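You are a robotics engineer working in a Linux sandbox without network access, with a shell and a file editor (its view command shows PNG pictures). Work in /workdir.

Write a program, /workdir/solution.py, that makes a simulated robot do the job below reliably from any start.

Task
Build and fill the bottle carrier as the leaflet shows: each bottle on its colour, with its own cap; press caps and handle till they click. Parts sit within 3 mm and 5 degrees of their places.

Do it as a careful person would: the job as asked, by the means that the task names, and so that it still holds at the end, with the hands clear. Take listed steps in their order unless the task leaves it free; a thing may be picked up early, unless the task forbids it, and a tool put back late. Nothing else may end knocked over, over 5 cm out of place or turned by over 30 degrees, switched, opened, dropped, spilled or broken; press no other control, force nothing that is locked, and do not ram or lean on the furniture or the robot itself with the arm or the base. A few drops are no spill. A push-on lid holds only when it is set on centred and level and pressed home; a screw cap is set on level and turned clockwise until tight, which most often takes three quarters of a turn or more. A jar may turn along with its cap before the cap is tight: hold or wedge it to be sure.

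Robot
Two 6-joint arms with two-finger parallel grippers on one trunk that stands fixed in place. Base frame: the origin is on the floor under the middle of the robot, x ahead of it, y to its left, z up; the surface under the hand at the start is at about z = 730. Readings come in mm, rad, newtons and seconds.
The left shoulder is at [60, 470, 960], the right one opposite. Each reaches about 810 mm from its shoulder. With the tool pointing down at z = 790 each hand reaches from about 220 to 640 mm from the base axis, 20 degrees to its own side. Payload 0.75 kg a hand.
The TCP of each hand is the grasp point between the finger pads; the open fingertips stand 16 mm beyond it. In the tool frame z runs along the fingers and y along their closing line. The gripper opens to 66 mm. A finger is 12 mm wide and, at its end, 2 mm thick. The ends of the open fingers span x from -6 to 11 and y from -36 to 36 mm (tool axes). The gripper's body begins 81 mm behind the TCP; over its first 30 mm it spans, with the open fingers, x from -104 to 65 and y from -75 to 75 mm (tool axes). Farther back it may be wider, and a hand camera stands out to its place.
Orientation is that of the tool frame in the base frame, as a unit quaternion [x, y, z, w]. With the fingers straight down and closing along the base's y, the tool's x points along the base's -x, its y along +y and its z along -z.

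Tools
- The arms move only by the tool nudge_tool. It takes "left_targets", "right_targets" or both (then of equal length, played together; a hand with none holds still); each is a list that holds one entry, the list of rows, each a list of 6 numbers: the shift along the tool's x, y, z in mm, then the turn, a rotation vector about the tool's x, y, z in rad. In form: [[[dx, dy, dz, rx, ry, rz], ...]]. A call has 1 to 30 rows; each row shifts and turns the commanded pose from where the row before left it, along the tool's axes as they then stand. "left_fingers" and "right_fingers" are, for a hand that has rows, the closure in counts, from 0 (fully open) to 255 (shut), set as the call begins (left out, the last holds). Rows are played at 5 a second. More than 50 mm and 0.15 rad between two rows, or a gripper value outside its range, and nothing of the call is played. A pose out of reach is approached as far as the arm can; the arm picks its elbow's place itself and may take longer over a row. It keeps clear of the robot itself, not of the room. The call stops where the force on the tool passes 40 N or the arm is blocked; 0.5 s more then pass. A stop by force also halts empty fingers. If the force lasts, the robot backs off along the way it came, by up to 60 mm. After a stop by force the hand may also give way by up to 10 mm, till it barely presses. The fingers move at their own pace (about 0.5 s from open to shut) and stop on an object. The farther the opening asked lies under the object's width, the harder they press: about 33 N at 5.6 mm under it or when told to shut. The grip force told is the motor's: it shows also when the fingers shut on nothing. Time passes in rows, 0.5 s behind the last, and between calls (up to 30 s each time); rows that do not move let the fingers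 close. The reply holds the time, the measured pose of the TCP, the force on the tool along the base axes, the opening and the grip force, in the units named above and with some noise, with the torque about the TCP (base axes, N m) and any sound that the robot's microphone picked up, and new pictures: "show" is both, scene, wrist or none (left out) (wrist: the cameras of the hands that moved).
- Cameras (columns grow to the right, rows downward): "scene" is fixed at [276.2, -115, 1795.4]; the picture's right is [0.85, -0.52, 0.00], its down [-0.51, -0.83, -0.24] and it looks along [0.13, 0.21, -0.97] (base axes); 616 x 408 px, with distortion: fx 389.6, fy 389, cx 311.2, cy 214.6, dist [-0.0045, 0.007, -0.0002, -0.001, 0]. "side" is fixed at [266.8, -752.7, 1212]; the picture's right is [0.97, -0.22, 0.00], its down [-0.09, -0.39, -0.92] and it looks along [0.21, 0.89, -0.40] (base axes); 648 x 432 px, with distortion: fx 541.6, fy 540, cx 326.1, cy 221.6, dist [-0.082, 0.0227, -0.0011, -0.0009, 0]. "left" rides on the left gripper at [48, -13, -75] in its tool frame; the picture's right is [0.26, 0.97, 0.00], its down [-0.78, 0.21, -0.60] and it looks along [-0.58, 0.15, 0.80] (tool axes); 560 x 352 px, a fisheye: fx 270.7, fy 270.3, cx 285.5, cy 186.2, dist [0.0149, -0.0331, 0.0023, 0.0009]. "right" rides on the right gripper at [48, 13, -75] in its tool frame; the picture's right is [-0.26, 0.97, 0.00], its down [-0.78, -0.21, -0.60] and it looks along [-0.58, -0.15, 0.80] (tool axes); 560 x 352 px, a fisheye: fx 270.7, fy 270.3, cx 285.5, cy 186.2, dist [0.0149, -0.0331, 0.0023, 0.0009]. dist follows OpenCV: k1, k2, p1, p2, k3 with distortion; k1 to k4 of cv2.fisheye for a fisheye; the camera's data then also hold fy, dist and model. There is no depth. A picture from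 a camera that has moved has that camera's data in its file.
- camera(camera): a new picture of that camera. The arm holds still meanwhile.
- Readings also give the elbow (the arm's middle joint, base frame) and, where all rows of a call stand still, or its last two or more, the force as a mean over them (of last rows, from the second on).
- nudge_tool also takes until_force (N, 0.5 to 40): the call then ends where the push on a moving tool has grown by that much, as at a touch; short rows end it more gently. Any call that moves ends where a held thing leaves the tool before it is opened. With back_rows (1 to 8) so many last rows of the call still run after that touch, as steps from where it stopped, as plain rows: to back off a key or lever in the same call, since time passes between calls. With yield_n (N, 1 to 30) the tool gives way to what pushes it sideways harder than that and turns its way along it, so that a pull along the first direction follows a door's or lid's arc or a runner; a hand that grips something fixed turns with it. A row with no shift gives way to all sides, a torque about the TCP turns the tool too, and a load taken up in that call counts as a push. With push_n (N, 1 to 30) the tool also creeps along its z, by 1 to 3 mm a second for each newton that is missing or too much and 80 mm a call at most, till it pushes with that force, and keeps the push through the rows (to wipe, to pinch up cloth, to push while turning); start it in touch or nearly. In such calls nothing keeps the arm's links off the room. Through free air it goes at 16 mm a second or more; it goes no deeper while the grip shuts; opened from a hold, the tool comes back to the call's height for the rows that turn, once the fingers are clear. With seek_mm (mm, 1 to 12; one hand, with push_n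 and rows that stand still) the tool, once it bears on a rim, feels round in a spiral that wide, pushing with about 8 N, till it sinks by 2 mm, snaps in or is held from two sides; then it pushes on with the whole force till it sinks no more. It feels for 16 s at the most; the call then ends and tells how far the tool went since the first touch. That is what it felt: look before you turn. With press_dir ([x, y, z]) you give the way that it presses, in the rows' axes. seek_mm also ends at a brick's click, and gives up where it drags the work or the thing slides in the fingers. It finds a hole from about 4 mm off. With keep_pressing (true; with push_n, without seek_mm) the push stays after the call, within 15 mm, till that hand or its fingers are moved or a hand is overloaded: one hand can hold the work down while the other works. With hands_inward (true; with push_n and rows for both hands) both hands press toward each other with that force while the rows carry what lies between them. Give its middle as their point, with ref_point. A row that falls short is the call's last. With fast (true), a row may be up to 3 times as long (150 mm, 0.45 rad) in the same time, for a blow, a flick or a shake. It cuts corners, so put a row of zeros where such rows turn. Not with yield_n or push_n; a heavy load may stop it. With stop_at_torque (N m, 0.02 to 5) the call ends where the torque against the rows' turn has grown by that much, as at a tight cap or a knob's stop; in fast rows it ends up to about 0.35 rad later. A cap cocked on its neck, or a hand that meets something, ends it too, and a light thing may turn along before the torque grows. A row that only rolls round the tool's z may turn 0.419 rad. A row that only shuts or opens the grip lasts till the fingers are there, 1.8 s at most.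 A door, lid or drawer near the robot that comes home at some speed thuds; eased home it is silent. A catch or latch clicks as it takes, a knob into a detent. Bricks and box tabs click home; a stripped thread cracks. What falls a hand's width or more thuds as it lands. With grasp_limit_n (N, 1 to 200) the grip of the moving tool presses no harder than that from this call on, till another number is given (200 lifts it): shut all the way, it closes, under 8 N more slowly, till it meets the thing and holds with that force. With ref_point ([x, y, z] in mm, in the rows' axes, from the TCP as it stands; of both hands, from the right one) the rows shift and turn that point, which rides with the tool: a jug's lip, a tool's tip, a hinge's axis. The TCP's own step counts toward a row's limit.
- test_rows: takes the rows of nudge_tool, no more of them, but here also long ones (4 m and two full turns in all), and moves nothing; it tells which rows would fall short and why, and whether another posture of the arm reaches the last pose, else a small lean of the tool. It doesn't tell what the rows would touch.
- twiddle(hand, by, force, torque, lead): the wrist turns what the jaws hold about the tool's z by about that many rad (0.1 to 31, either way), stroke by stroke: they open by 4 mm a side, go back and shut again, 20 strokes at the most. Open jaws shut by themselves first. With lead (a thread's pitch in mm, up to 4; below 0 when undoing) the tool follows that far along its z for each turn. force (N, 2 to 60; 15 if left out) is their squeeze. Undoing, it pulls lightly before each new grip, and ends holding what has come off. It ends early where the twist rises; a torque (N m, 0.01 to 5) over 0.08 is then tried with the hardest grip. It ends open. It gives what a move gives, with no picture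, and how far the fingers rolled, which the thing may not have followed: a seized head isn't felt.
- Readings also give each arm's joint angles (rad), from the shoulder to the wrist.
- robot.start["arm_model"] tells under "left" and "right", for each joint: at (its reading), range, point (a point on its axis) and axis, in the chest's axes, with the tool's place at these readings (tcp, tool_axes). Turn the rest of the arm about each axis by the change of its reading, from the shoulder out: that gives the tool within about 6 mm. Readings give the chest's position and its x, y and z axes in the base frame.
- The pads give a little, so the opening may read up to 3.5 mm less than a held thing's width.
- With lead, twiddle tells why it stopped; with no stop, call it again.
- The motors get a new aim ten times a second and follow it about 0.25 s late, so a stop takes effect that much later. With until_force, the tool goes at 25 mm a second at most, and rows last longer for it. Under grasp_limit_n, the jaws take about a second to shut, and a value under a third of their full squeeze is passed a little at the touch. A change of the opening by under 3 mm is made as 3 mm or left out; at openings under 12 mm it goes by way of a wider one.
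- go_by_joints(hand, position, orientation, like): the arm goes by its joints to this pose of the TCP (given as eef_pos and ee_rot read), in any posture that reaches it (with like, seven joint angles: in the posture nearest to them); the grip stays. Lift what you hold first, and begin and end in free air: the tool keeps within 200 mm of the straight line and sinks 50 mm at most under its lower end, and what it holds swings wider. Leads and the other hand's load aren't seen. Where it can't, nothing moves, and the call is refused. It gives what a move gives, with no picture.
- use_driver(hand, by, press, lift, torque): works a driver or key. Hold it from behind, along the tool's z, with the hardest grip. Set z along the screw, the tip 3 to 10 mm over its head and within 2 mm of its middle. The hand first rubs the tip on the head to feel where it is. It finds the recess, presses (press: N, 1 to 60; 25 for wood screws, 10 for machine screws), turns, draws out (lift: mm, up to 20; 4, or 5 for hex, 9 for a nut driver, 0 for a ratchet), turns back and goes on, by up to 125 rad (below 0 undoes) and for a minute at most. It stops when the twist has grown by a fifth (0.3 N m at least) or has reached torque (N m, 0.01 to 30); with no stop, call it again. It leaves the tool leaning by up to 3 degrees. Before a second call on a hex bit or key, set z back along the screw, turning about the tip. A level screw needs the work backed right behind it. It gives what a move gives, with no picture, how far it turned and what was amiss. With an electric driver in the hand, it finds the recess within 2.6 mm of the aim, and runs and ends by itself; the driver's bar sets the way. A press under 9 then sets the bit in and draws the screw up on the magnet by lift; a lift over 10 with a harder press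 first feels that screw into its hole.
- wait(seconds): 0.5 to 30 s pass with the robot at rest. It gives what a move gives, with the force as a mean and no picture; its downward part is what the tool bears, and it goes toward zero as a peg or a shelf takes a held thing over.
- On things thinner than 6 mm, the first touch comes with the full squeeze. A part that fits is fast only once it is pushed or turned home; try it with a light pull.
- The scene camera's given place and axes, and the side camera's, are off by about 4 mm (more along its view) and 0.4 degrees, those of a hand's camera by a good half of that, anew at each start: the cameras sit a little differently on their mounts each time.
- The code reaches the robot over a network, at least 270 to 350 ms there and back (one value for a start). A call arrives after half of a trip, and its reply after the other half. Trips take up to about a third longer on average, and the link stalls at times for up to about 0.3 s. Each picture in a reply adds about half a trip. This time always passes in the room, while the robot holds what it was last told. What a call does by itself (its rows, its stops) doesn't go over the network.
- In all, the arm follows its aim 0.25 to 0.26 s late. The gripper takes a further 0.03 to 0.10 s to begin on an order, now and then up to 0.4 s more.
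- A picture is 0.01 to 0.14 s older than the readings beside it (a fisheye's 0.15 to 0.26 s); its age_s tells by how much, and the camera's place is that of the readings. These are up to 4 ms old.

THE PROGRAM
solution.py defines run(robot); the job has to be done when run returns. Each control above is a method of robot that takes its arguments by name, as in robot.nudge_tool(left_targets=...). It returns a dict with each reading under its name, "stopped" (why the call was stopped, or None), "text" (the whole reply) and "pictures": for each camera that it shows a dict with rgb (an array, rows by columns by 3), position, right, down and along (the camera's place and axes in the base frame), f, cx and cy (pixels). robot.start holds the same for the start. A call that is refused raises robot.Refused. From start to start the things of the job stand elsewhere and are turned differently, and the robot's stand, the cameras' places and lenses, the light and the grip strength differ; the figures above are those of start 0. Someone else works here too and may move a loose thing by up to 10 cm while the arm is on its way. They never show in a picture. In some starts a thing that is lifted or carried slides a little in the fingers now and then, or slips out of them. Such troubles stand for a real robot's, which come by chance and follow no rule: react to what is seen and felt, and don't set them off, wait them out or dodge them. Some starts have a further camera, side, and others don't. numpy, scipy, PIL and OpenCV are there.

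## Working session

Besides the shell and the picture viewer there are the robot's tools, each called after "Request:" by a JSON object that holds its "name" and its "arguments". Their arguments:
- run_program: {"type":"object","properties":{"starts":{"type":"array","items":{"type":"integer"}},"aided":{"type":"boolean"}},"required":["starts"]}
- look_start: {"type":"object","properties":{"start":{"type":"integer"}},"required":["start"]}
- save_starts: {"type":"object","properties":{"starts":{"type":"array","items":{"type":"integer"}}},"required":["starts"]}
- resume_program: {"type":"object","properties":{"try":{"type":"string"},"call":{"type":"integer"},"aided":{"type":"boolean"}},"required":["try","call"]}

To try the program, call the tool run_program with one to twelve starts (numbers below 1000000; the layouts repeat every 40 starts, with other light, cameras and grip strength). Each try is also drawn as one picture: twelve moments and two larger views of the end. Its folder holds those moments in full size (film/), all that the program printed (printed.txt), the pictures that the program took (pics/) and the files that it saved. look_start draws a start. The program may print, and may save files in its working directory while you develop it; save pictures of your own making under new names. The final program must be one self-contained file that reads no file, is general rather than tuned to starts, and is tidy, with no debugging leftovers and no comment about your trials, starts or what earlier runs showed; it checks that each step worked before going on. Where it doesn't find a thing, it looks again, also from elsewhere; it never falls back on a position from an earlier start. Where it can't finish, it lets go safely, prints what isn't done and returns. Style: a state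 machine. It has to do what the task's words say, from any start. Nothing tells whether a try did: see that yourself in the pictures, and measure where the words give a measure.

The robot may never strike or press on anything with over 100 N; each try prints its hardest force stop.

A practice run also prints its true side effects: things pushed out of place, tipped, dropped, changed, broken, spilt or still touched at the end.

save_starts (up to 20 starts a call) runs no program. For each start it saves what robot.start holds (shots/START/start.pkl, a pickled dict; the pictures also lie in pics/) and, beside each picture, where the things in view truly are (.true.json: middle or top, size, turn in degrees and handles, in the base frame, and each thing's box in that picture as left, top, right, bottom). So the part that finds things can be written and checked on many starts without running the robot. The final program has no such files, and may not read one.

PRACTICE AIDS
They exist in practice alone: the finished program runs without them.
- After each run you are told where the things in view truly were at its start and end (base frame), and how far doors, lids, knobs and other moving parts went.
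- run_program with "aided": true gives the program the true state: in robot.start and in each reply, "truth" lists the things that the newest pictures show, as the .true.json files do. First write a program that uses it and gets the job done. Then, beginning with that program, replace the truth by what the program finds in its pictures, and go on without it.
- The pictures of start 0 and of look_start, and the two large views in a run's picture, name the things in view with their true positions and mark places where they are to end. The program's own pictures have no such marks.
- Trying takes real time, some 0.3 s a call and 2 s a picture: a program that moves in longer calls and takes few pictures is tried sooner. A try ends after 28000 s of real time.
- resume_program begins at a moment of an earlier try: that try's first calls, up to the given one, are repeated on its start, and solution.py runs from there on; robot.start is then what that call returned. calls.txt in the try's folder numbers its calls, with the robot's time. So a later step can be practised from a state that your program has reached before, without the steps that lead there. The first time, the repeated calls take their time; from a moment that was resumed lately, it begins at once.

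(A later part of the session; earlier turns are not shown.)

```bash
cd /workdir; cat src/c_belief.py
```

```text
# ---------------------------------------------------------------------------------------------------- belief

class Body:
    """A rigid thing, placed relative to its parent. It owns six entries of the belief."""

    def __init__(self, belief, name, shape=None, parent=None, local=None, doubt=None):
        self.belief, self.name, self.shape, self.parent = belief, name, shape, parent
        self.local, self.sightings = local, 0
        self.span = belief.add(self, spread() if doubt is None else doubt)

    @property
    def known(self):
        return self.local is not None

    def pose(self):
        return self.parent.pose() @ self.local if self.parent else self.local

    def rides(self, other):
        return self.parent is not None and (self.parent is other or self.parent.rides(other))

    def motions(self):
        """The small motion of the body in the base frame for each entry of the belief."""
        out = self.parent.motions() if self.parent else np.zeros((6, len(self.belief.cov)))
        out[:, self.span] += adjoint(self.pose())
        return out

    def corrected(self, step):
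        return self.local @ screw(step)

    def loosen(self, doubt, axes=None):
        """Allows that the body has moved a little, along and about its own axes or the given ones."""
        lever = (np.eye(6) if axes is None else adjoint(inv(self.pose()) @ axes)) * doubt
        self.belief.cov[self.span, self.span] += lever @ lever.T

    def reset(self, parent, local, doubt):
        """Forgets what was known of the body's place."""
        self.parent, self.local = parent, local
        self.belief.cov[self.span] = self.belief.cov[:, self.span] = 0
        self.loosen(doubt)

    def attach(self, parent):
        """Leaves the body where it is, to move with another parent from now on."""
        pose, motions = self.pose(), self.motions()
        self.parent, self.local = parent, inv(parent.pose()) @ pose if parent else pose
        change = np.eye(len(self.belief.cov))
        change[self.span] = adjoint(inv(pose)) @ (motions - parent.motions() if parent else motions)
        self.belief.cov = change @ self.belief.cov @ change.T


class View:
    """A picture, made ready for finding edges and colours in it."""

    def __init__(self, picture, camera):
        self.lens, self.camera = picture, camera
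        rgb = picture["rgb"].astype(np.float32)
        self.image = cv2.GaussianBlur(rgb * (190 / np.percentile(rgb.max(2), 85)), (0, 0), 0.6)
        self.hsv = cv2.cvtColor(self.image, cv2.COLOR_RGB2HSV)
        dx, dy = cv2.Sobel(self.image, -1, 1, 0) / 8, cv2.Sobel(self.image, -1, 0, 1) / 8
        xx, xy, yy = (dx * dx).sum(2), (dx * dy).sum(2), (dy * dy).sum(2)
        self.grain = np.dstack([xx - yy, 2 * xy]) / (xx + yy + 60)[..., None]
        self.maps = {}

    def project(self, points):
        """Pixels of points given in the camera's own axes."""
        x, y, z = np.moveaxis(points, -1, 0)
        k = self.lens["dist"]
        if self.lens["model"] == "fisheye":
            radius = np.hypot(x, y) + 1e-9
            angle = np.minimum(np.arctan2(radius, z), 1.45)
            scale = angle * np.polyval([*k[3::-1], 1], angle ** 2) / radius
            u, v = x * scale, y * scale
        else:
            x, y = np.clip([x, y] / np.maximum(z, 1), -1.5, 1.5)
            square = x * x + y * y
            scale = np.polyval([k[4], k[1], k[0], 1], square)
            u = x * scale + 2 * k[2] * x * y + k[3] * (square + 2 * x * x)
            v = y * scale + 2 * k[3] * x * y + k[2] * (square + 2 * y * y)
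        return np.stack([self.lens["f"] * u + self.lens["cx"], self.lens["fy"] * v + self.lens["cy"]], -1)

    def pixels(self, points):
        return self.project(apply(inv(self.camera.pose()), points))

    def slopes(self, points):
        """How the points' pixels move with a small motion in the base frame: n x 2 x 6."""
        moved = self.pixels(points[:, None] + np.r_[np.zeros((1, 3)), 0.05 * np.eye(3)])
        slope = (moved[:, 1:] - moved[:, :1]).swapaxes(1, 2) / 0.05
        return np.concatenate([slope, np.cross(points[:, None], slope)], 2)

    def inside(self, pixels):
        height, width = self.image.shape[:2]
        framed = ((pixels > 3) & (pixels < [width - 4, height - 4])).all(-1)
        if self.lens["model"] == "fisheye":
            framed &= norm(pixels - [self.lens["cx"], self.lens["cy"]], axis=-1) < self.lens["f"]
        return framed

    def colour(self, name):
        """The saturation of the pixels that have this hue."""
        if name not in self.maps:
            hue, width = HUES[name]
            match = np.exp(-0.5 * (wrap(self.hsv[..., 0] - hue) / width) ** 2)
            self.maps[name] = match * self.hsv[..., 1] * np.clip(self.hsv[..., 2] / 25 - 1, 0, 1)
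        return self.maps[name]

    def directions(self, blur):
        """Edges as vectors of twice their normal's angle, smeared so wide."""
        if blur not in self.maps:
            self.maps[blur] = cv2.GaussianBlur(self.grain, (0, 0), blur) * np.hypot(1, blur / 1.5)
        return self.maps[blur]

    def nearest_edges(self, pixels, normals, reach):
        """For each pixel the offset along its normal of the best edge within reach, and that edge's strength."""
        offsets = np.arange(-reach - 1, reach + 1.01, 0.5)
        across = pixels[:, None] + offsets[:, None] * normals[:, None]
        tangents = normals[:, None, ::-1] * [1, -1]
        profile = sum(sample(self.image, across + side * tangents, cv2.INTER_CUBIC) for side in (-1.5, 0, 1.5)) / 3
        strength = norm(profile[:, 2:] - profile[:, :-2], axis=2)
        before, here, after = strength[:, :-2], strength[:, 1:-1], strength[:, 2:]
        offsets = offsets[2:-2]
        merit = np.where((here >= before) & (here > after), np.sqrt(here) * np.exp(-(offsets / reach) ** 2), 0)
        best = np.arange(len(pixels)), merit.argmax(1)
        fraction = 0.25 * (before - after)[best] / np.minimum((before - 2 * here + after)[best], -1e-6)
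        return offsets[best[1]] + np.clip(fraction, -0.5, 0.5), np.where(merit[best] > 0, here[best], 0)


def sample(image, pixels, method=cv2.INTER_LINEAR):
    return cv2.remap(image, pixels.astype(np.float32), None, method)


class Sighting:
    """The edges and colour patches of one body that one view should show."""

    def __init__(self, view, body):
        self.view, self.body = view, body
        pose, eye = body.pose(), view.camera.pose()[:3, 3]
        points, directions = body.shape.outline(apply(inv(pose), eye))
        shown = body.belief.visible(view, apply(pose, points), body)
        pixels = view.pixels(apply(pose, points))
        tangents = view.pixels(apply(pose, points + directions)) - pixels
        shown &= norm(tangents, axis=1) > 0.3 * view.lens["f"] / norm(apply(pose, points) - eye, axis=1)
        self.points, self.normals = points[shown], unit(tangents[shown])[:, ::-1] * [1, -1]
        self.patches = []
        for colour, points, weight in body.shape.patches:
            shown = body.belief.visible(view, apply(pose, points), body, solid=False)
            if shown.any():
                self.patches.append((colour, points[shown], weight / len(points)))

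    def motions(self):
        return self.body.motions() - self.view.camera.motions()

    def pixels(self, points, motions=None):
        """Where the points show, also after each of some small motions."""
        points = apply(self.body.pose(), points)
        pixels = self.view.pixels(points)
        if motions is None:
            return pixels
        return pixels + (motions @ self.view.slopes(points).reshape(-1, 6).T).reshape(len(motions), -1, 2)

    def merit(self, motions, blur):
        """How well the picture agrees with the body after each of the small motions."""
        x, y = self.normals.T
        found = sample(self.view.directions(blur), self.pixels(self.points, motions))
        total = (found * np.c_[x * x - y * y, 2 * x * y]).sum(2).mean(1)
        for colour, points, weight in self.patches:
            total += weight * sample(self.view.colour(colour), self.pixels(points, motions)).sum(1)
        return total

    def hue(self):
        """The mean colour match of the patches that should show a colour."""
        found = [sample(self.view.colour(colour), self.pixels(points)[None])[0]
                 for colour, points, weight in self.patches if weight > 0]
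        return np.concatenate(found).mean() if found else 1.0


class Belief:
    """All bodies and the joint covariance of the errors in their poses."""

    def __init__(self):
        self.bodies = []
        self.cov = np.zeros((0, 0))
        self.random = np.random.default_rng(0)

    def add(self, body, doubt):
        span = slice(len(self.cov), len(self.cov) + 6)
        self.bodies.append(body)
        self.cov = np.pad(self.cov, (0, 6))
        self.cov[span, span] = np.diag(np.square(doubt))
        return span

    def solids(self, skip=()):
        return [body for body in self.bodies if body.shape and body.known and body not in skip]

    def visible(self, view, points, owner, solid=True):
        """Which points of a body the view shows, clear of the outlines of other bodies."""
        shown = view.inside(view.pixels(points))
        eye = view.camera.pose()[:3, 3]
        for body in self.solids(() if solid else (owner,)):
            if shown.any():
                back = inv(body.pose())
                margin = -0.4 if body is owner else 1.2
                shown[shown] = ~body.shape.hides(apply(back, eye), apply(back, points[shown]), margin)
        return shown

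    def exposure(self, body, view):
        """The share of the body that is in the picture with nothing else before it."""
        core = 0.7 * body.shape.skin + 0.3 * body.shape.skin.mean(0)
        return self.visible(view, apply(body.pose(), core), body, solid=False).mean()

    def save(self):
        return self.cov.copy(), [(body.parent, body.local) for body in self.bodies]

    def restore(self, saved):
        self.cov = saved[0].copy()
        for body, (parent, local) in zip(self.bodies, saved[1]):
            body.parent, body.local = parent, local

    def correct(self, step):
        for body in self.bodies:
            if body.known:
                body.local = body.corrected(step[body.span])

    def likeliest(self, sightings):
        """Draws errors from the belief and narrows them down to the one that best explains the pictures."""
        motions = np.vstack([sighting.motions() for sighting in sightings])
        scale = np.tile([1, 1, 1, 200, 200, 200], len(sightings))[:, None]
        variances, axes = np.linalg.eigh((scale * motions) @ self.cov @ (scale * motions).T)
        keep = variances > 1e-3
        basis = self.cov @ (scale * motions).T @ axes[:, keep] / np.sqrt(variances[keep])
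        draws = self.random.standard_normal((1500, keep.sum()))
        shares = np.sqrt([len(sighting.points) for sighting in sightings])
        for _ in range(7):
            moves = np.split(draws @ (motions @ basis).T, len(sightings), 1)
            width = max(np.median(norm(s.pixels(s.points[::5], m[:50]).std(0), axis=1))
                        for s, m in zip(sightings, moves))
            blur = 6.0 if width > 16 else 3.5 if width > 7 else 2.0 if width > 3 else 1.0
            merit = np.average([s.merit(m, blur) for s, m in zip(sightings, moves)], 0, shares)
            elite = draws[np.argsort(0.004 * (draws ** 2).sum(1) - merit)[:25]]
            if width < 1.5:
                break
            noise = self.random.standard_normal((500, len(elite))) @ (elite - elite.mean(0)) / len(elite) ** 0.5
            draws = np.r_[elite, elite[self.random.integers(10, size=500)] + 0.6 * noise]
        return basis @ elite[:5].mean(0)

    def observe(self, body, views, least=0.45):
        """Fits the body to the pictures. Returns the share of its edges that matched; a poor fit changes nothing."""
        def sight():
            return [s for s in (Sighting(view, body) for view in views) if len(s.points) >= 12]

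        saved, sightings = self.save(), sight()
        if not sightings:
            return None
        total = self.likeliest(sightings)
        self.correct(total)
        for reach in (4.0, 3.0, 2.0, 1.5):
            if reach > 2:
                sightings = sight() or sightings
            matches = []
            for s in sightings:
                pixels = s.pixels(s.points)
                offsets, strength = s.view.nearest_edges(pixels, s.normals, reach)
                matches.append((pixels + offsets[:, None] * s.normals, np.clip(strength / 8 - 0.3, 0, 1)))
            for _ in range(2):
                information, pull, hits = 0, 0, []
                for s, (targets, trust) in zip(sightings, matches):
                    points = apply(body.pose(), s.points)
                    pixels = s.view.pixels(points)
                    misses = ((targets - pixels) * s.normals).sum(1)
                    rows = (s.view.slopes(points) * s.normals[..., None]).sum(1)
                    noise = 0.4 ** 2 + 0.25 ** 2 * (rows[:, :3] ** 2).sum(1)
                    weights = trust / (1 + (3 * misses / reach) ** 2) / noise * min(1, 40 / len(points))
                    bias = np.c_[0.2 * s.normals, 0.003 * ((pixels - pixels.mean(0)) * s.normals).sum(1)]
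                    terms = np.c_[rows, misses]
                    shared = bias.T * weights @ terms
                    sums = terms.T * weights @ terms - shared.T @ inv(bias.T * weights @ bias + np.eye(3)) @ shared
                    motions = s.motions()
                    information = information + motions.T @ sums[:6, :6] @ motions
                    pull = pull + motions.T @ sums[:6, 6]
                    hits.append((abs(misses) < 0.9) & (trust > 0.15))
                cov = np.linalg.solve(np.eye(len(total)) + self.cov @ information, self.cov)
                step = cov @ (pull + information @ total) - total
                self.correct(step)
                total += step
        self.cov = (cov + cov.T) / 2
        quality = np.concatenate(hits).mean() * min(1, max(s.hue() for s in sightings) / 0.25)
        if quality < least:
            self.restore(saved)
        return quality

    def candidates(self, body, view, poses, count):
        """The few of many poses at which the picture's colours suit the body best and nothing else is."""
        def placed(points):
            return np.einsum("kij,nj->kni", poses[:, :3, :3], points) + poses[:, None, :3, 3]

        def suits(colour, points):
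            pixels = view.pixels(placed(points))
            return np.concatenate([sample(smooth[colour], block) for block in np.array_split(pixels, 8)]).mean(1)

        smooth = {colour: cv2.GaussianBlur(view.colour(colour), (0, 0), 2) for colour, _, _ in body.shape.patches}
        middle = body.shape.skin.mean(0)[None]
        poses = poses[self.visible(view, placed(middle)[:, 0], body, solid=False)]
        if len(poses) < 8:
            return []
        merit = sum(weight * suits(colour, points) for colour, points, weight in body.shape.patches)
        marks, found = placed(body.shape.skin[:: len(body.shape.skin) // 4]), []
        while len(found) < count and merit.max() > 0.1:
            found.append(poses[merit.argmax()])
            merit[norm(marks - marks[merit.argmax()], axis=2).max(1) < 30] = 0
        return found

    def discover(self, body, view, pose, doubt):
        """Puts the body where a picture roughly shows it, which ties its errors to those of that camera."""
        body.reset(None, pose, doubt)
        rows = view.slopes(apply(pose, body.shape.skin)).reshape(-1, 6) @ (body.motions() - view.camera.motions())
        information = rows.T @ rows / len(rows) * 6 / 5.0 ** 2
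        self.cov = np.linalg.solve(np.eye(len(self.cov)) + self.cov @ information, self.cov)

    def clearance(self, movers, poses, skip=()):
        """The least distance from the other bodies of shapes that ride on a frame, for each pose of that frame."""
        least = np.full(len(poses), 60.0)
        for shape, offset in movers:
            middle, radius = shape.bounds()
            for body in self.solids(skip):
                relative = inv(body.pose()) @ np.asarray(poses) @ offset
                near = body.shape.distance(relative[:, :3] @ np.r_[middle, 1]) < radius + least
                for i in np.flatnonzero(near):
                    least[i] = min(least[i], body.shape.distance(apply(relative[i], shape.skin)).min(),
                                   shape.distance(apply(inv(relative[i]), body.shape.skin)).min())
        return least
```

```bash
cd /workdir; cat src/d_arm.py src/e_parts.py
```

```text
# ---------------------------------------------------------------------------------------------------- arms

UPPER_ARM, FOREARM, HAND = np.array([59.5, 0, 300.0]), 300.0, 199.8


class Linkage(Body):
    """The joints of one arm, in the frame of its shoulder. The belief holds the offsets of their readings."""

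    DOUBT = np.radians([1, 0.5, 0.5, 3, 2.5, 3.5])

    def __init__(self, belief, shoulder):
        mounting = Body(belief, "shoulder", local=shift(*shoulder), doubt=spread(4, 2, 0.2))
        super().__init__(belief, "linkage", None, mounting, np.zeros(6), self.DOUBT)
        self.angles, self.latest = np.zeros(6), (None, None)

    def chain(self, angles):
        """The frames of the six joints and the tool."""
        offsets = (0, 0, 0), (0, 0, 0), UPPER_ARM, (0, 0, FOREARM), (0, 0, 0), (0, 0, 0)
        frames = [np.eye(4)]
        for offset, axis, angle in zip(offsets, "zyyzyz", np.degrees(angles)):
            frames.append(frames[-1] @ shift(*offset) @ turn(axis, angle))
        return np.array(frames[1:] + [frames[-1] @ shift(z=HAND)])

    def solve(self, pose):
        """The joint angles for a pose of the tool. The elbow is stretched out where the pose is too far."""
        wrist = apply(pose, (0, 0, -HAND))
        upper, crook = norm(UPPER_ARM), np.arctan2(UPPER_ARM[0], UPPER_ARM[2])
        cosine = (wrist @ wrist - upper ** 2 - FOREARM ** 2) / (2 * upper * FOREARM)
        bend, waist = np.arccos(min(cosine, 1)), np.arctan2(wrist[1], wrist[0])
        lift = (np.arctan2(norm(wrist[:2]), wrist[2]) - crook
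                - np.arctan2(FOREARM * np.sin(bend), upper + FOREARM * np.cos(bend)))
        rest = turn("y", -np.degrees(lift + bend + crook)) @ turn("z", -np.degrees(waist)) @ pose
        return np.array([waist, lift, bend + crook, np.arctan2(rest[1, 2], rest[0, 2]),
                         np.arccos(np.clip(rest[2, 2], -1, 1)), np.arctan2(rest[2, 1], -rest[2, 0])])

    def frames(self):
        """The true frames of the joints and the tool, in the base frame."""
        angles = tuple(self.angles + self.local)
        if angles != self.latest[0]:
            self.latest = angles, self.chain(angles)
        return self.parent.pose() @ self.latest[1]

    def axes(self):
        """The small motion in the base frame for a turn of each joint."""
        return np.array([adjoint(frame)[:, k] for frame, k in zip(self.frames(), (5, 4, 4, 5, 4, 5))]).T

    def pose(self):
        return self.frames()[-1]

    def motions(self):
        out = self.parent.motions()
        out[:, self.span] = self.axes()
        return out

    def corrected(self, step):
        return self.local + step

    def doubt_more(self):
        self.belief.cov[self.span, self.span] += np.diag(np.square(0.06 * self.DOUBT))


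class Forearm(Body):
    def __init__(self, belief, linkage):
        shape = Shape()
        shape.box((-36, -36, -FOREARM - 30), (36, 36, 25))
        super().__init__(belief, "forearm", shape, linkage, np.eye(4))

    def pose(self):
        return self.parent.frames()[3]


def camera_pose(picture):
    pose = shift(*picture["position"])
    pose[:3, :3] = Rotation.from_matrix(np.c_[picture["right"], picture["down"], picture["along"]]).as_matrix()
    return pose


class Setback(Exception):
    """A step did not go as planned."""


class Arm:
    """One arm with its hand and camera. All its poses are true ones, as far as the belief knows."""

    PLAY = spread(0.4, 0.4, 0.1, 0.1)
    STIFFNESS = np.array([170e3, 320e3, 300e3, 35e3, 115e3, 35e3])
    JITTER = np.radians([0.05, 0.06, 0.08, 0.15, 0.15, 0.2])
    LEARNING = np.array([0.4, 0.4, 0.2, 0.2, 0.2, 0.2])
    OPEN = 66.0

    def __init__(self, robot, belief, name):
        self.robot, self.belief, self.name = robot, belief, name
        self.side = 1 if name == "left" else -1
        self.shoulder = np.array([60.0, 470.0 * self.side, 960.0])
        self.linkage = Linkage(belief, self.shoulder)
        self.hand = Body(belief, name + " hand", None, self.linkage, np.eye(4), self.PLAY)
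        self.forearm = Forearm(belief, self.linkage)
        self.limbs = self.hand, self.forearm
        self.mount = inv(shift(*self.shoulder) @ self.reading(robot.start)) @ camera_pose(robot.start["pictures"][name])
        self.camera = Body(belief, name, None, self.hand, self.mount, spread(1.4, 2.8, 0.3, 0.3))
        self.eye = View(robot.start["pictures"][name], self.camera)
        self.lags = np.radians([[0.13, 0.37, 0.85, 0.2, 0.2, 0.17], [-0.13, 0.03, 0.0, -0.17, -0.2, -0.17]])
        self.rising = np.ones(6, int)
        self.command = self.reading(robot.start)
        self.opening = self.fellow = self.aim = None
        self.clicks = 0
        self.trim = np.zeros(6)
        self.passed = self.linkage.angles = self.linkage.solve(self.command)
        self.read(robot.start)

    def reading(self, reply):
        pose = shift(*(reply[self.name + "_eef_pos"] - self.shoulder))
        pose[:3, :3] = Rotation.from_quat(reply[self.name + "_ee_rot"]).as_matrix()
        return pose

    def follow(self, reading):
        """Takes in a new reading of the tool. What the offsets leave unexplained changes as the arm moves."""
        before = self.linkage.pose()
        self.linkage.angles = self.linkage.solve(reading)
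        distance, angle = gap(before, self.linkage.pose())
        kept = np.exp(-distance / 150 - angle / 25)
        self.hand.local = screw(kept * unscrew(self.hand.local))
        self.belief.cov[self.hand.span] *= kept
        self.belief.cov[:, self.hand.span] *= kept
        self.hand.loosen(self.PLAY * np.sqrt(1 - kept ** 2))

    def read(self, reply):
        self.follow(self.reading(reply))
        self.width = reply[self.name + "_grip_width"]
        self.hand.shape = gripper_shape(round(self.width * 2) / 2)

    def call(self, control, **arguments):
        """Uses a control of the robot. The resting arm creeps, so both take in the reply."""
        reply = getattr(self.robot, control)(**arguments)
        self.read(reply)
        self.fellow.read(reply)
        self.clicks += "click" in reply["text"].lower()
        return reply

    def pose(self):
        return self.hand.pose()

    def pads(self):
        """The tool's axes at the place where the fingers pinch."""
        return self.pose() @ shift(2.5, 0, 14)

    def view(self):
        picture = self.robot.camera(camera=self.name)["pictures"][self.name]
        self.follow(shift(*-self.shoulder) @ camera_pose(picture) @ inv(self.mount))
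        return View(picture, self.camera)

    def joints(self, pose):
        """The readings at which the hand is truly at the pose."""
        return self.linkage.solve(inv(self.linkage.parent.pose()) @ pose @ inv(self.hand.local)) - self.linkage.local

    @contextmanager
    def imagine(self, pose):
        """Lets the belief have the hand at the pose for a while."""
        angles, self.linkage.angles = self.linkage.angles, self.joints(pose)
        try:
            yield
        finally:
            self.linkage.angles = angles

    def room(self, poses, width=None, skip=()):
        """The clearance of the forearm, the hand and what it carries at each of the poses."""
        movers = [(self.hand.shape if width is None else gripper_shape(width), np.eye(4))]
        movers += [(body.shape, inv(self.pose()) @ body.pose()) for body in self.belief.solids(skip)
                   if body.rides(self.hand)]
        skip = [*skip, *self.limbs, *(body for body in self.belief.bodies if body.rides(self.hand))]
        forearms = [self.linkage.parent.pose() @ self.linkage.chain(self.joints(pose) + self.linkage.local)[3]
                    for pose in poses]
        return np.minimum(self.belief.clearance(movers, poses, skip),
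                          self.belief.clearance([(self.forearm.shape, np.eye(4))], forearms, skip))

    def facing(self, target, yaw, elevation, distance):
        """The pose in which the camera looks at the target, past the tips of the fingers."""
        tool = pointing((0, 0, 0), yaw, 71 - elevation)
        sight = apply(turn("z", yaw) @ turn("y", elevation), (distance, 0, 0))
        return shift(*(target - sight - apply(tool, self.camera.local[:3, 3]))) @ tool

    def strain(self, pose):
        """How awkward the pose is for the arm: about 0 to 1, and infinite where it is out of reach."""
        waist, lift, elbow, twist, wrist, roll = np.degrees(self.joints(pose))
        if abs(waist) > 80 or not (34 < elbow < 160 and lift < 68 and abs(twist) < 120 and 18 < wrist < 120 and abs(roll) < 165):
            return np.inf
        return (max(0, 68 - elbow) / 32) ** 2 + (twist / 120) ** 2 + (roll / 180) ** 2 + (max(0, 40 - wrist) / 30) ** 2

    def raised(self, pose, height):
        """The pose lifted to a height, and drawn in as far as the arm needs for that."""
        pose = shift(z=max(0, height - pose[2, 3])) @ pose
        while norm(reach := apply(pose, (0, 0, -HAND)) - self.shoulder) > 590 and norm(reach[:2]) > 100:
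            pose = shift(*(-5 * unit(reach[:2]))) @ pose
        return pose

    def tool(self, angles):
        """Where the hand truly is at these readings."""
        return self.linkage.parent.pose() @ self.linkage.chain(angles + self.linkage.local)[-1] @ self.hand.local

    def sweep(self, a, b):
        """Poses from a to b with all joints turning evenly."""
        first, last = self.joints(a), self.joints(b)
        count = int(max(abs(last - first) @ [650, 550, 400, 150, 220, 0] / 42, np.degrees(abs(last - first).max()) / 7,
                        gap(a, b)[1] / 7)) + 1
        return [self.tool(angles) for angles in np.linspace(first, last, count + 1)[1:]]

    def path(self, poses, step=35.0):
        """Poses to pass in even steps, with a gentle start and end."""
        way = [poses[0]] + [pose for a, b in pairwise(poses) for pose in between(a, b, step)]
        for _ in range(2):
            for index in (-1, 1):
                a, b = (way[-1], way[-2]) if index < 0 else way[:2]
                if max(gap(a, b) / np.array([8, 2])) > 1:
                    way.insert(index, a @ screw(0.35 * unscrew(inv(a) @ b)))
        return way[1:]

    def lag(self, angles):
        """How far each joint comes to rest from its aim, after falling and after rising. The shoulder's lag grows
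        with the weight that it bears."""
        elbow = apply(turn("y", np.degrees(angles[1])), UPPER_ARM)[0]
        moment = 0.02 * elbow + 0.0114 * FOREARM * np.sin(angles[1] + angles[2])
        return self.lags + moment * np.radians([[0, 0.22, 0, 0, 0, 0], [0, 0.03, 0, 0, 0, 0]])

    def anchor(self):
        """Sets the commanded pose afresh, to where it keeps the arm as it stands."""
        angles = self.linkage.angles - self.lag(self.linkage.angles).mean(0)
        self.command = self.linkage.chain(angles)[-1]
        like = np.insert(angles * [-self.side, 1, 1, -self.side, 1, -self.side], 2, 0)
        orientation = Rotation.from_matrix(self.command[:3, :3]).as_quat()
        position = self.command[:3, 3] + self.shoulder
        try:
            self.call("go_by_joints", hand=self.name, position=position.tolist(), orientation=orientation.tolist(),
                      like=like.tolist())
        except self.robot.Refused:
            self.command = self.linkage.chain(self.linkage.angles)[-1]

    def play(self, rows, **options):
        for first in range(0, len(rows), 30):
            reply = self.call("nudge_tool", **{self.name + "_targets": [rows[first:first + 30]]}, **options)
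            if reply["stopped"]:
                self.anchor()
                raise Setback(f"the {self.name} arm was stopped: {reply['stopped']}")
            if "out of reach" in reply["text"]:
                self.anchor()
                if np.any(rows):
                    raise Setback(f"the {self.name} arm fell short")

    def drive(self, *poses, step=8.0, push=0.0):
        """Goes on from the last aim through the poses. Each joint is led by the lag that friction gives it in the
        way that it turns, and by what it yields to the force with which the fingertips are to push down."""
        force = np.array([0, 0, -push])
        wrench = np.r_[force, np.cross(apply(self.pose(), (0, 0, 17)), force)]
        lead = self.trim + self.linkage.axes().T @ wrench / self.STIFFNESS
        rows = []
        for pose in self.path([self.aim, *poses], step):
            angles = self.joints(pose)
            turning = abs(angles - self.passed) > self.JITTER
            self.rising = np.where(turning, angles > self.passed, self.rising)
            self.passed = np.where(turning, angles, self.passed)
            command = self.linkage.chain(angles - self.lag(angles)[self.rising, range(6)] + lead)[-1]
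            distance, angle = gap(self.command, command)
            for left in range(int(max(distance / 48, angle / 8.3)) + 1, 0, -1):
                row = unscrew(inv(self.command) @ command) / left
                rows.append(row.tolist())
                self.command = self.command @ screw(row)
        self.aim = poses[-1]
        self.play(rows)

    def move(self, *poses, step=35.0, free=True):
        """Goes from where the hand is through the poses. In free air the lags are learnt."""
        self.aim, self.passed, self.trim = self.pose(), self.linkage.angles, np.zeros(6)
        turned = abs(self.joints(poses[-1]) - self.linkage.angles) > 0.015
        self.drive(*poses, step=step)
        if free:
            surprise = self.linkage.angles - self.joints(self.aim)
            if abs(surprise).max() > 0.04:
                self.anchor()
                raise Setback(f"the {self.name} arm did not get where it was sent")
            self.lags[self.rising, range(6)] += turned * np.clip(surprise, -0.008, 0.008) * self.LEARNING

    def miss(self, point=(0, 0, 17)):
        return apply(self.pose(), point) - apply(self.aim, point)

    def steer(self, point):
        """Trims the next moves so that a point of the hand gets over its place. A slight turn about the wrist does
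        that with the least backlash."""
        wrist = apply(self.aim, (0, 0, -HAND))
        lever, step = apply(self.aim, point) - wrist, -0.9 * self.miss(point)
        step[2] = -step[:2] @ lever[:2] / lever[2]
        swing = shift(*wrist) @ screw([0, 0, 0, *np.cross(lever, step) / (lever @ lever)]) @ shift(*-wrist)
        self.trim = self.trim + self.joints(swing @ self.aim) - self.joints(self.aim)

    def refine(self, tolerance, point=(0, 0, 17), sink=True):
        """Corrects till a point of the hand is that nearly over or under its place."""
        for attempt in range(6):
            *aside, above = self.miss(point)
            high = sink and above > 2
            if norm(aside) < tolerance + 0.1 * attempt and not high:
                return
            self.steer(point)
            if high:
                self.trim = self.trim + self.joints(shift(z=-0.7 * above) @ self.aim) - self.joints(self.aim)
            self.drive(self.aim)
        if sink and norm(self.miss(point)) > 5:
            raise Setback(f"something is in the way of the {self.name} hand")

    def settle(self, pose, tolerance, point=(0, 0, 17)):
        self.move(pose)
        self.refine(tolerance, point)

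    def unload(self):
        """Takes back the push, without lifting the hand."""
        self.aim = shift(z=self.miss()[2]) @ self.aim
        self.passed = self.joints(self.aim)
        self.drive(self.aim)

    def travel(self, goal, skip=()):
        """Takes the hand to the goal, over whatever is in between."""
        start = self.pose()
        ends = self.room([start, goal], skip=skip)
        if ends[1] < 0:
            raise Setback(f"the {self.name} arm has no room where it is to go")
        needed = 18 if gap(start, goal)[0] > 70 else min(18, *ends - 2)
        if self.room(crossing := self.sweep(start, goal), skip=skip).min() >= needed:
            return self.move(*crossing, step=45)
        for height in max(start[2, 3], goal[2, 3]) + np.arange(0, 260, 20):
            up, over = self.raised(start, height), self.raised(goal, height)
            if self.room(crossing := self.sweep(up, over), skip=skip).min() >= needed:
                if self.room(between(over, goal, 20), skip=skip).min() > min(ends[1] - 3, 10):
                    return self.move(up, *crossing, goal, step=45)
        raise Setback(f"the {self.name} arm has no free way")

    def back_off(self, height):
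        self.move(self.raised(self.pose(), self.pose()[2, 3] + height))

    def park(self):
        home = pointing((300, 330 * self.side, 1000), -30 * self.side)
        if gap(self.pose(), home)[0] > 20:
            self.travel(home)

    def watch(self, target, yaw, elevation, distance):
        """Points the camera at the target, from as near to this side as the arm has room."""
        for extra, swing in product((0, 40, 80), (0, -15, 15, -30, 30, -50, 50)):
            pose = self.facing(target, yaw + swing, elevation, distance + extra)
            if self.strain(pose) < 2 and self.room([pose])[0] > 30:
                self.fingers(self.OPEN)
                self.travel(pose)
                return True
        return False

    def fingers(self, width, force=200):
        if width == self.opening:
            return
        self.opening = width
        closure = int(np.clip((self.OPEN - width) / 0.259, 0, 255))
        self.play([[0.0] * 6] * 2, **{self.name + "_fingers": closure, "grasp_limit_n": force})


# ---------------------------------------------------------------------------------------------------- parts

class Part(Body):
    """A thing to be put in. Its seat is a pose on its home, and the other poses here are relative to the seat."""

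    turns = (0,)
    grip_force = 200
    clicks = False
    pushes = (0, 4, 8)
    lift, entry = 40.0, 80.0
    ranges = (190, 250, 310)
    slack = (2.0, 2.0, 2.0)
    shake = spread(1.5, 1.5, 2, 1)

    def __init__(self, belief, name, shape, arm, home, seat):
        super().__init__(belief, name, shape)
        self.arm, self.home, self.seat = arm, home, seat
        self.hold = self.goal = None
        self.done = self.clicked = False
        self.attempts = 0

    def ajar(self):
        return min(self.opening, self.width + 12)

    def place(self):
        return self.home.pose() @ self.goal

    def error(self):
        """The part's pose relative to its seat, in the nearest of the turns that look alike."""
        error = inv(self.home.pose() @ self.seat) @ self.pose()
        return error @ turn("z", min(self.turns, key=lambda angle: abs(wrap(heading(error[:3, 0]) + angle))))

    def seated(self):
        error = self.error()
        return bool((abs(error[:3, 3]) < self.slack).all() and gap(error, np.eye(4))[1] < 4)


class Board(Part):
    """A divider or the plate. One lower corner goes in first and draws the carrier into line for the other."""

    turns = (0, 180)
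    opening = 28.0

    def __init__(self, belief, name, shape, arm, home, seat, rim, holds):
        super().__init__(belief, name, shape, arm, home, seat)
        self.rim, self.holds = rim - seat[2, 3], holds
        self.half, self.width, self.top = shape.skin.max(0) * [1, 2, 1]

    def leaning(self, offset, height, drop):
        """The board with its leading corner at this height, shifted that way and so much below the other."""
        lean = turn("y", np.degrees(np.arcsin(drop / 2 / self.half)))
        return shift(self.half + offset, 0, height) @ lean @ shift(-self.half)

    def looks(self):
        return [self.leaning(-2, self.top + 12, 7), self.leaning(-2, self.rim + 9, 7)]

    def way_in(self):
        rim = self.rim
        return [self.leaning(*step) for step in ((-2, rim + 3, 7), (-2, rim - 4, 7), (2, rim - 4, 7),
                                                 (1.6, rim - 6, 3), (1.4, rim - 9, 0), (1, rim - 16, 0),
                                                 (0.6, rim / 3, 0), (0.6, 0.5, 0))]


class Plate(Board):
    """The plate finds its slot by sliding down the wall."""

    turns = (0,)

    def looks(self):
        return [shift(y=-4) @ self.leaning(-2, WALL_TOP + 12, 7), shift(y=-2.5) @ self.leaning(-2, self.rim + 9, 7)]

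    def way_in(self):
        return [shift(y=1.5) @ pose for pose in super().way_in()]


class Round(Part):
    turns = tuple(range(0, 360, 15))
    shake = spread(1.5, 1.5, 2)

    def error(self):
        error = inv(self.home.pose() @ self.seat) @ self.pose()
        return error @ turn("z", -heading(error[:3, 0]))


class Bottle(Round):
    opening, width = 62.0, 50.0
    lift, entry = 110.0, 80.0
    pushes, rim = (0, 3), 3.0
    holds = [fingertips((0, 0, height), 0, tilt) for height in (59, 67) for tilt in (0, 8, 14, 18, 22, 26, 30)]

    def __init__(self, belief, colour, arm, carrier):
        super().__init__(belief, colour + " bottle", bottle_shape(colour), arm, carrier, shift(*DOTS[colour], FLOOR))

    def seated(self):
        return super().seated() and norm(self.error()[:2, 3]) < 2.2

    def looks(self):
        return [shift(z=75), shift(z=25)]

    def way_in(self):
        return [shift(z=z) for z in (7, 3, 0.5, -1.5)]


class Cap(Round):
    opening, width = 52.0, 2 * CAP_RADIUS
    clicks = True
    top, entry, rim = CAP_TOP, 45.0, 11.0
    holds = [fingertips((0, 0, 3.5 + tilt / 10), 0, tilt) for tilt in (0, 6, 12, 18, 24, 30)]

    def __init__(self, belief, colour, arm, bottle):
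        super().__init__(belief, colour + " cap", cap_shape(colour), arm, bottle, shift(z=96))

    def looks(self):
        return [shift(*(-28 * self.hold[:2, 0]), 45), shift(z=22)]

    def way_in(self):
        return [shift(z=z) for z in (15, 11, 7, 4, 2, 0)]


class Handle(Part):
    turns = (0, 180)
    opening, width = 50.0, 18.2
    clicks = True
    lift, entry, rim = 45.0, 60.0, 31.0
    top = HANDLE_HEIGHT + 9
    shake = spread(1.5, 1.5, 1.5, 1)
    holds = [shift(z=HANDLE_HEIGHT) @ turn("x", side * tilt) @ pointing((0, 0, 3), 0)
             for tilt in (0, 12, 20, 26, 32, 38) for side in (-1, 1)]

    def __init__(self, belief, arm, carrier):
        super().__init__(belief, "handle", handle_shape(), arm, carrier, shift(z=20))

    def looks(self):
        return [shift(z=60), shift(z=42)]

    def way_in(self):
        return [shift(z=z) for z in (35, 31, 27, 22, 16, 10, 5, 0)]
```

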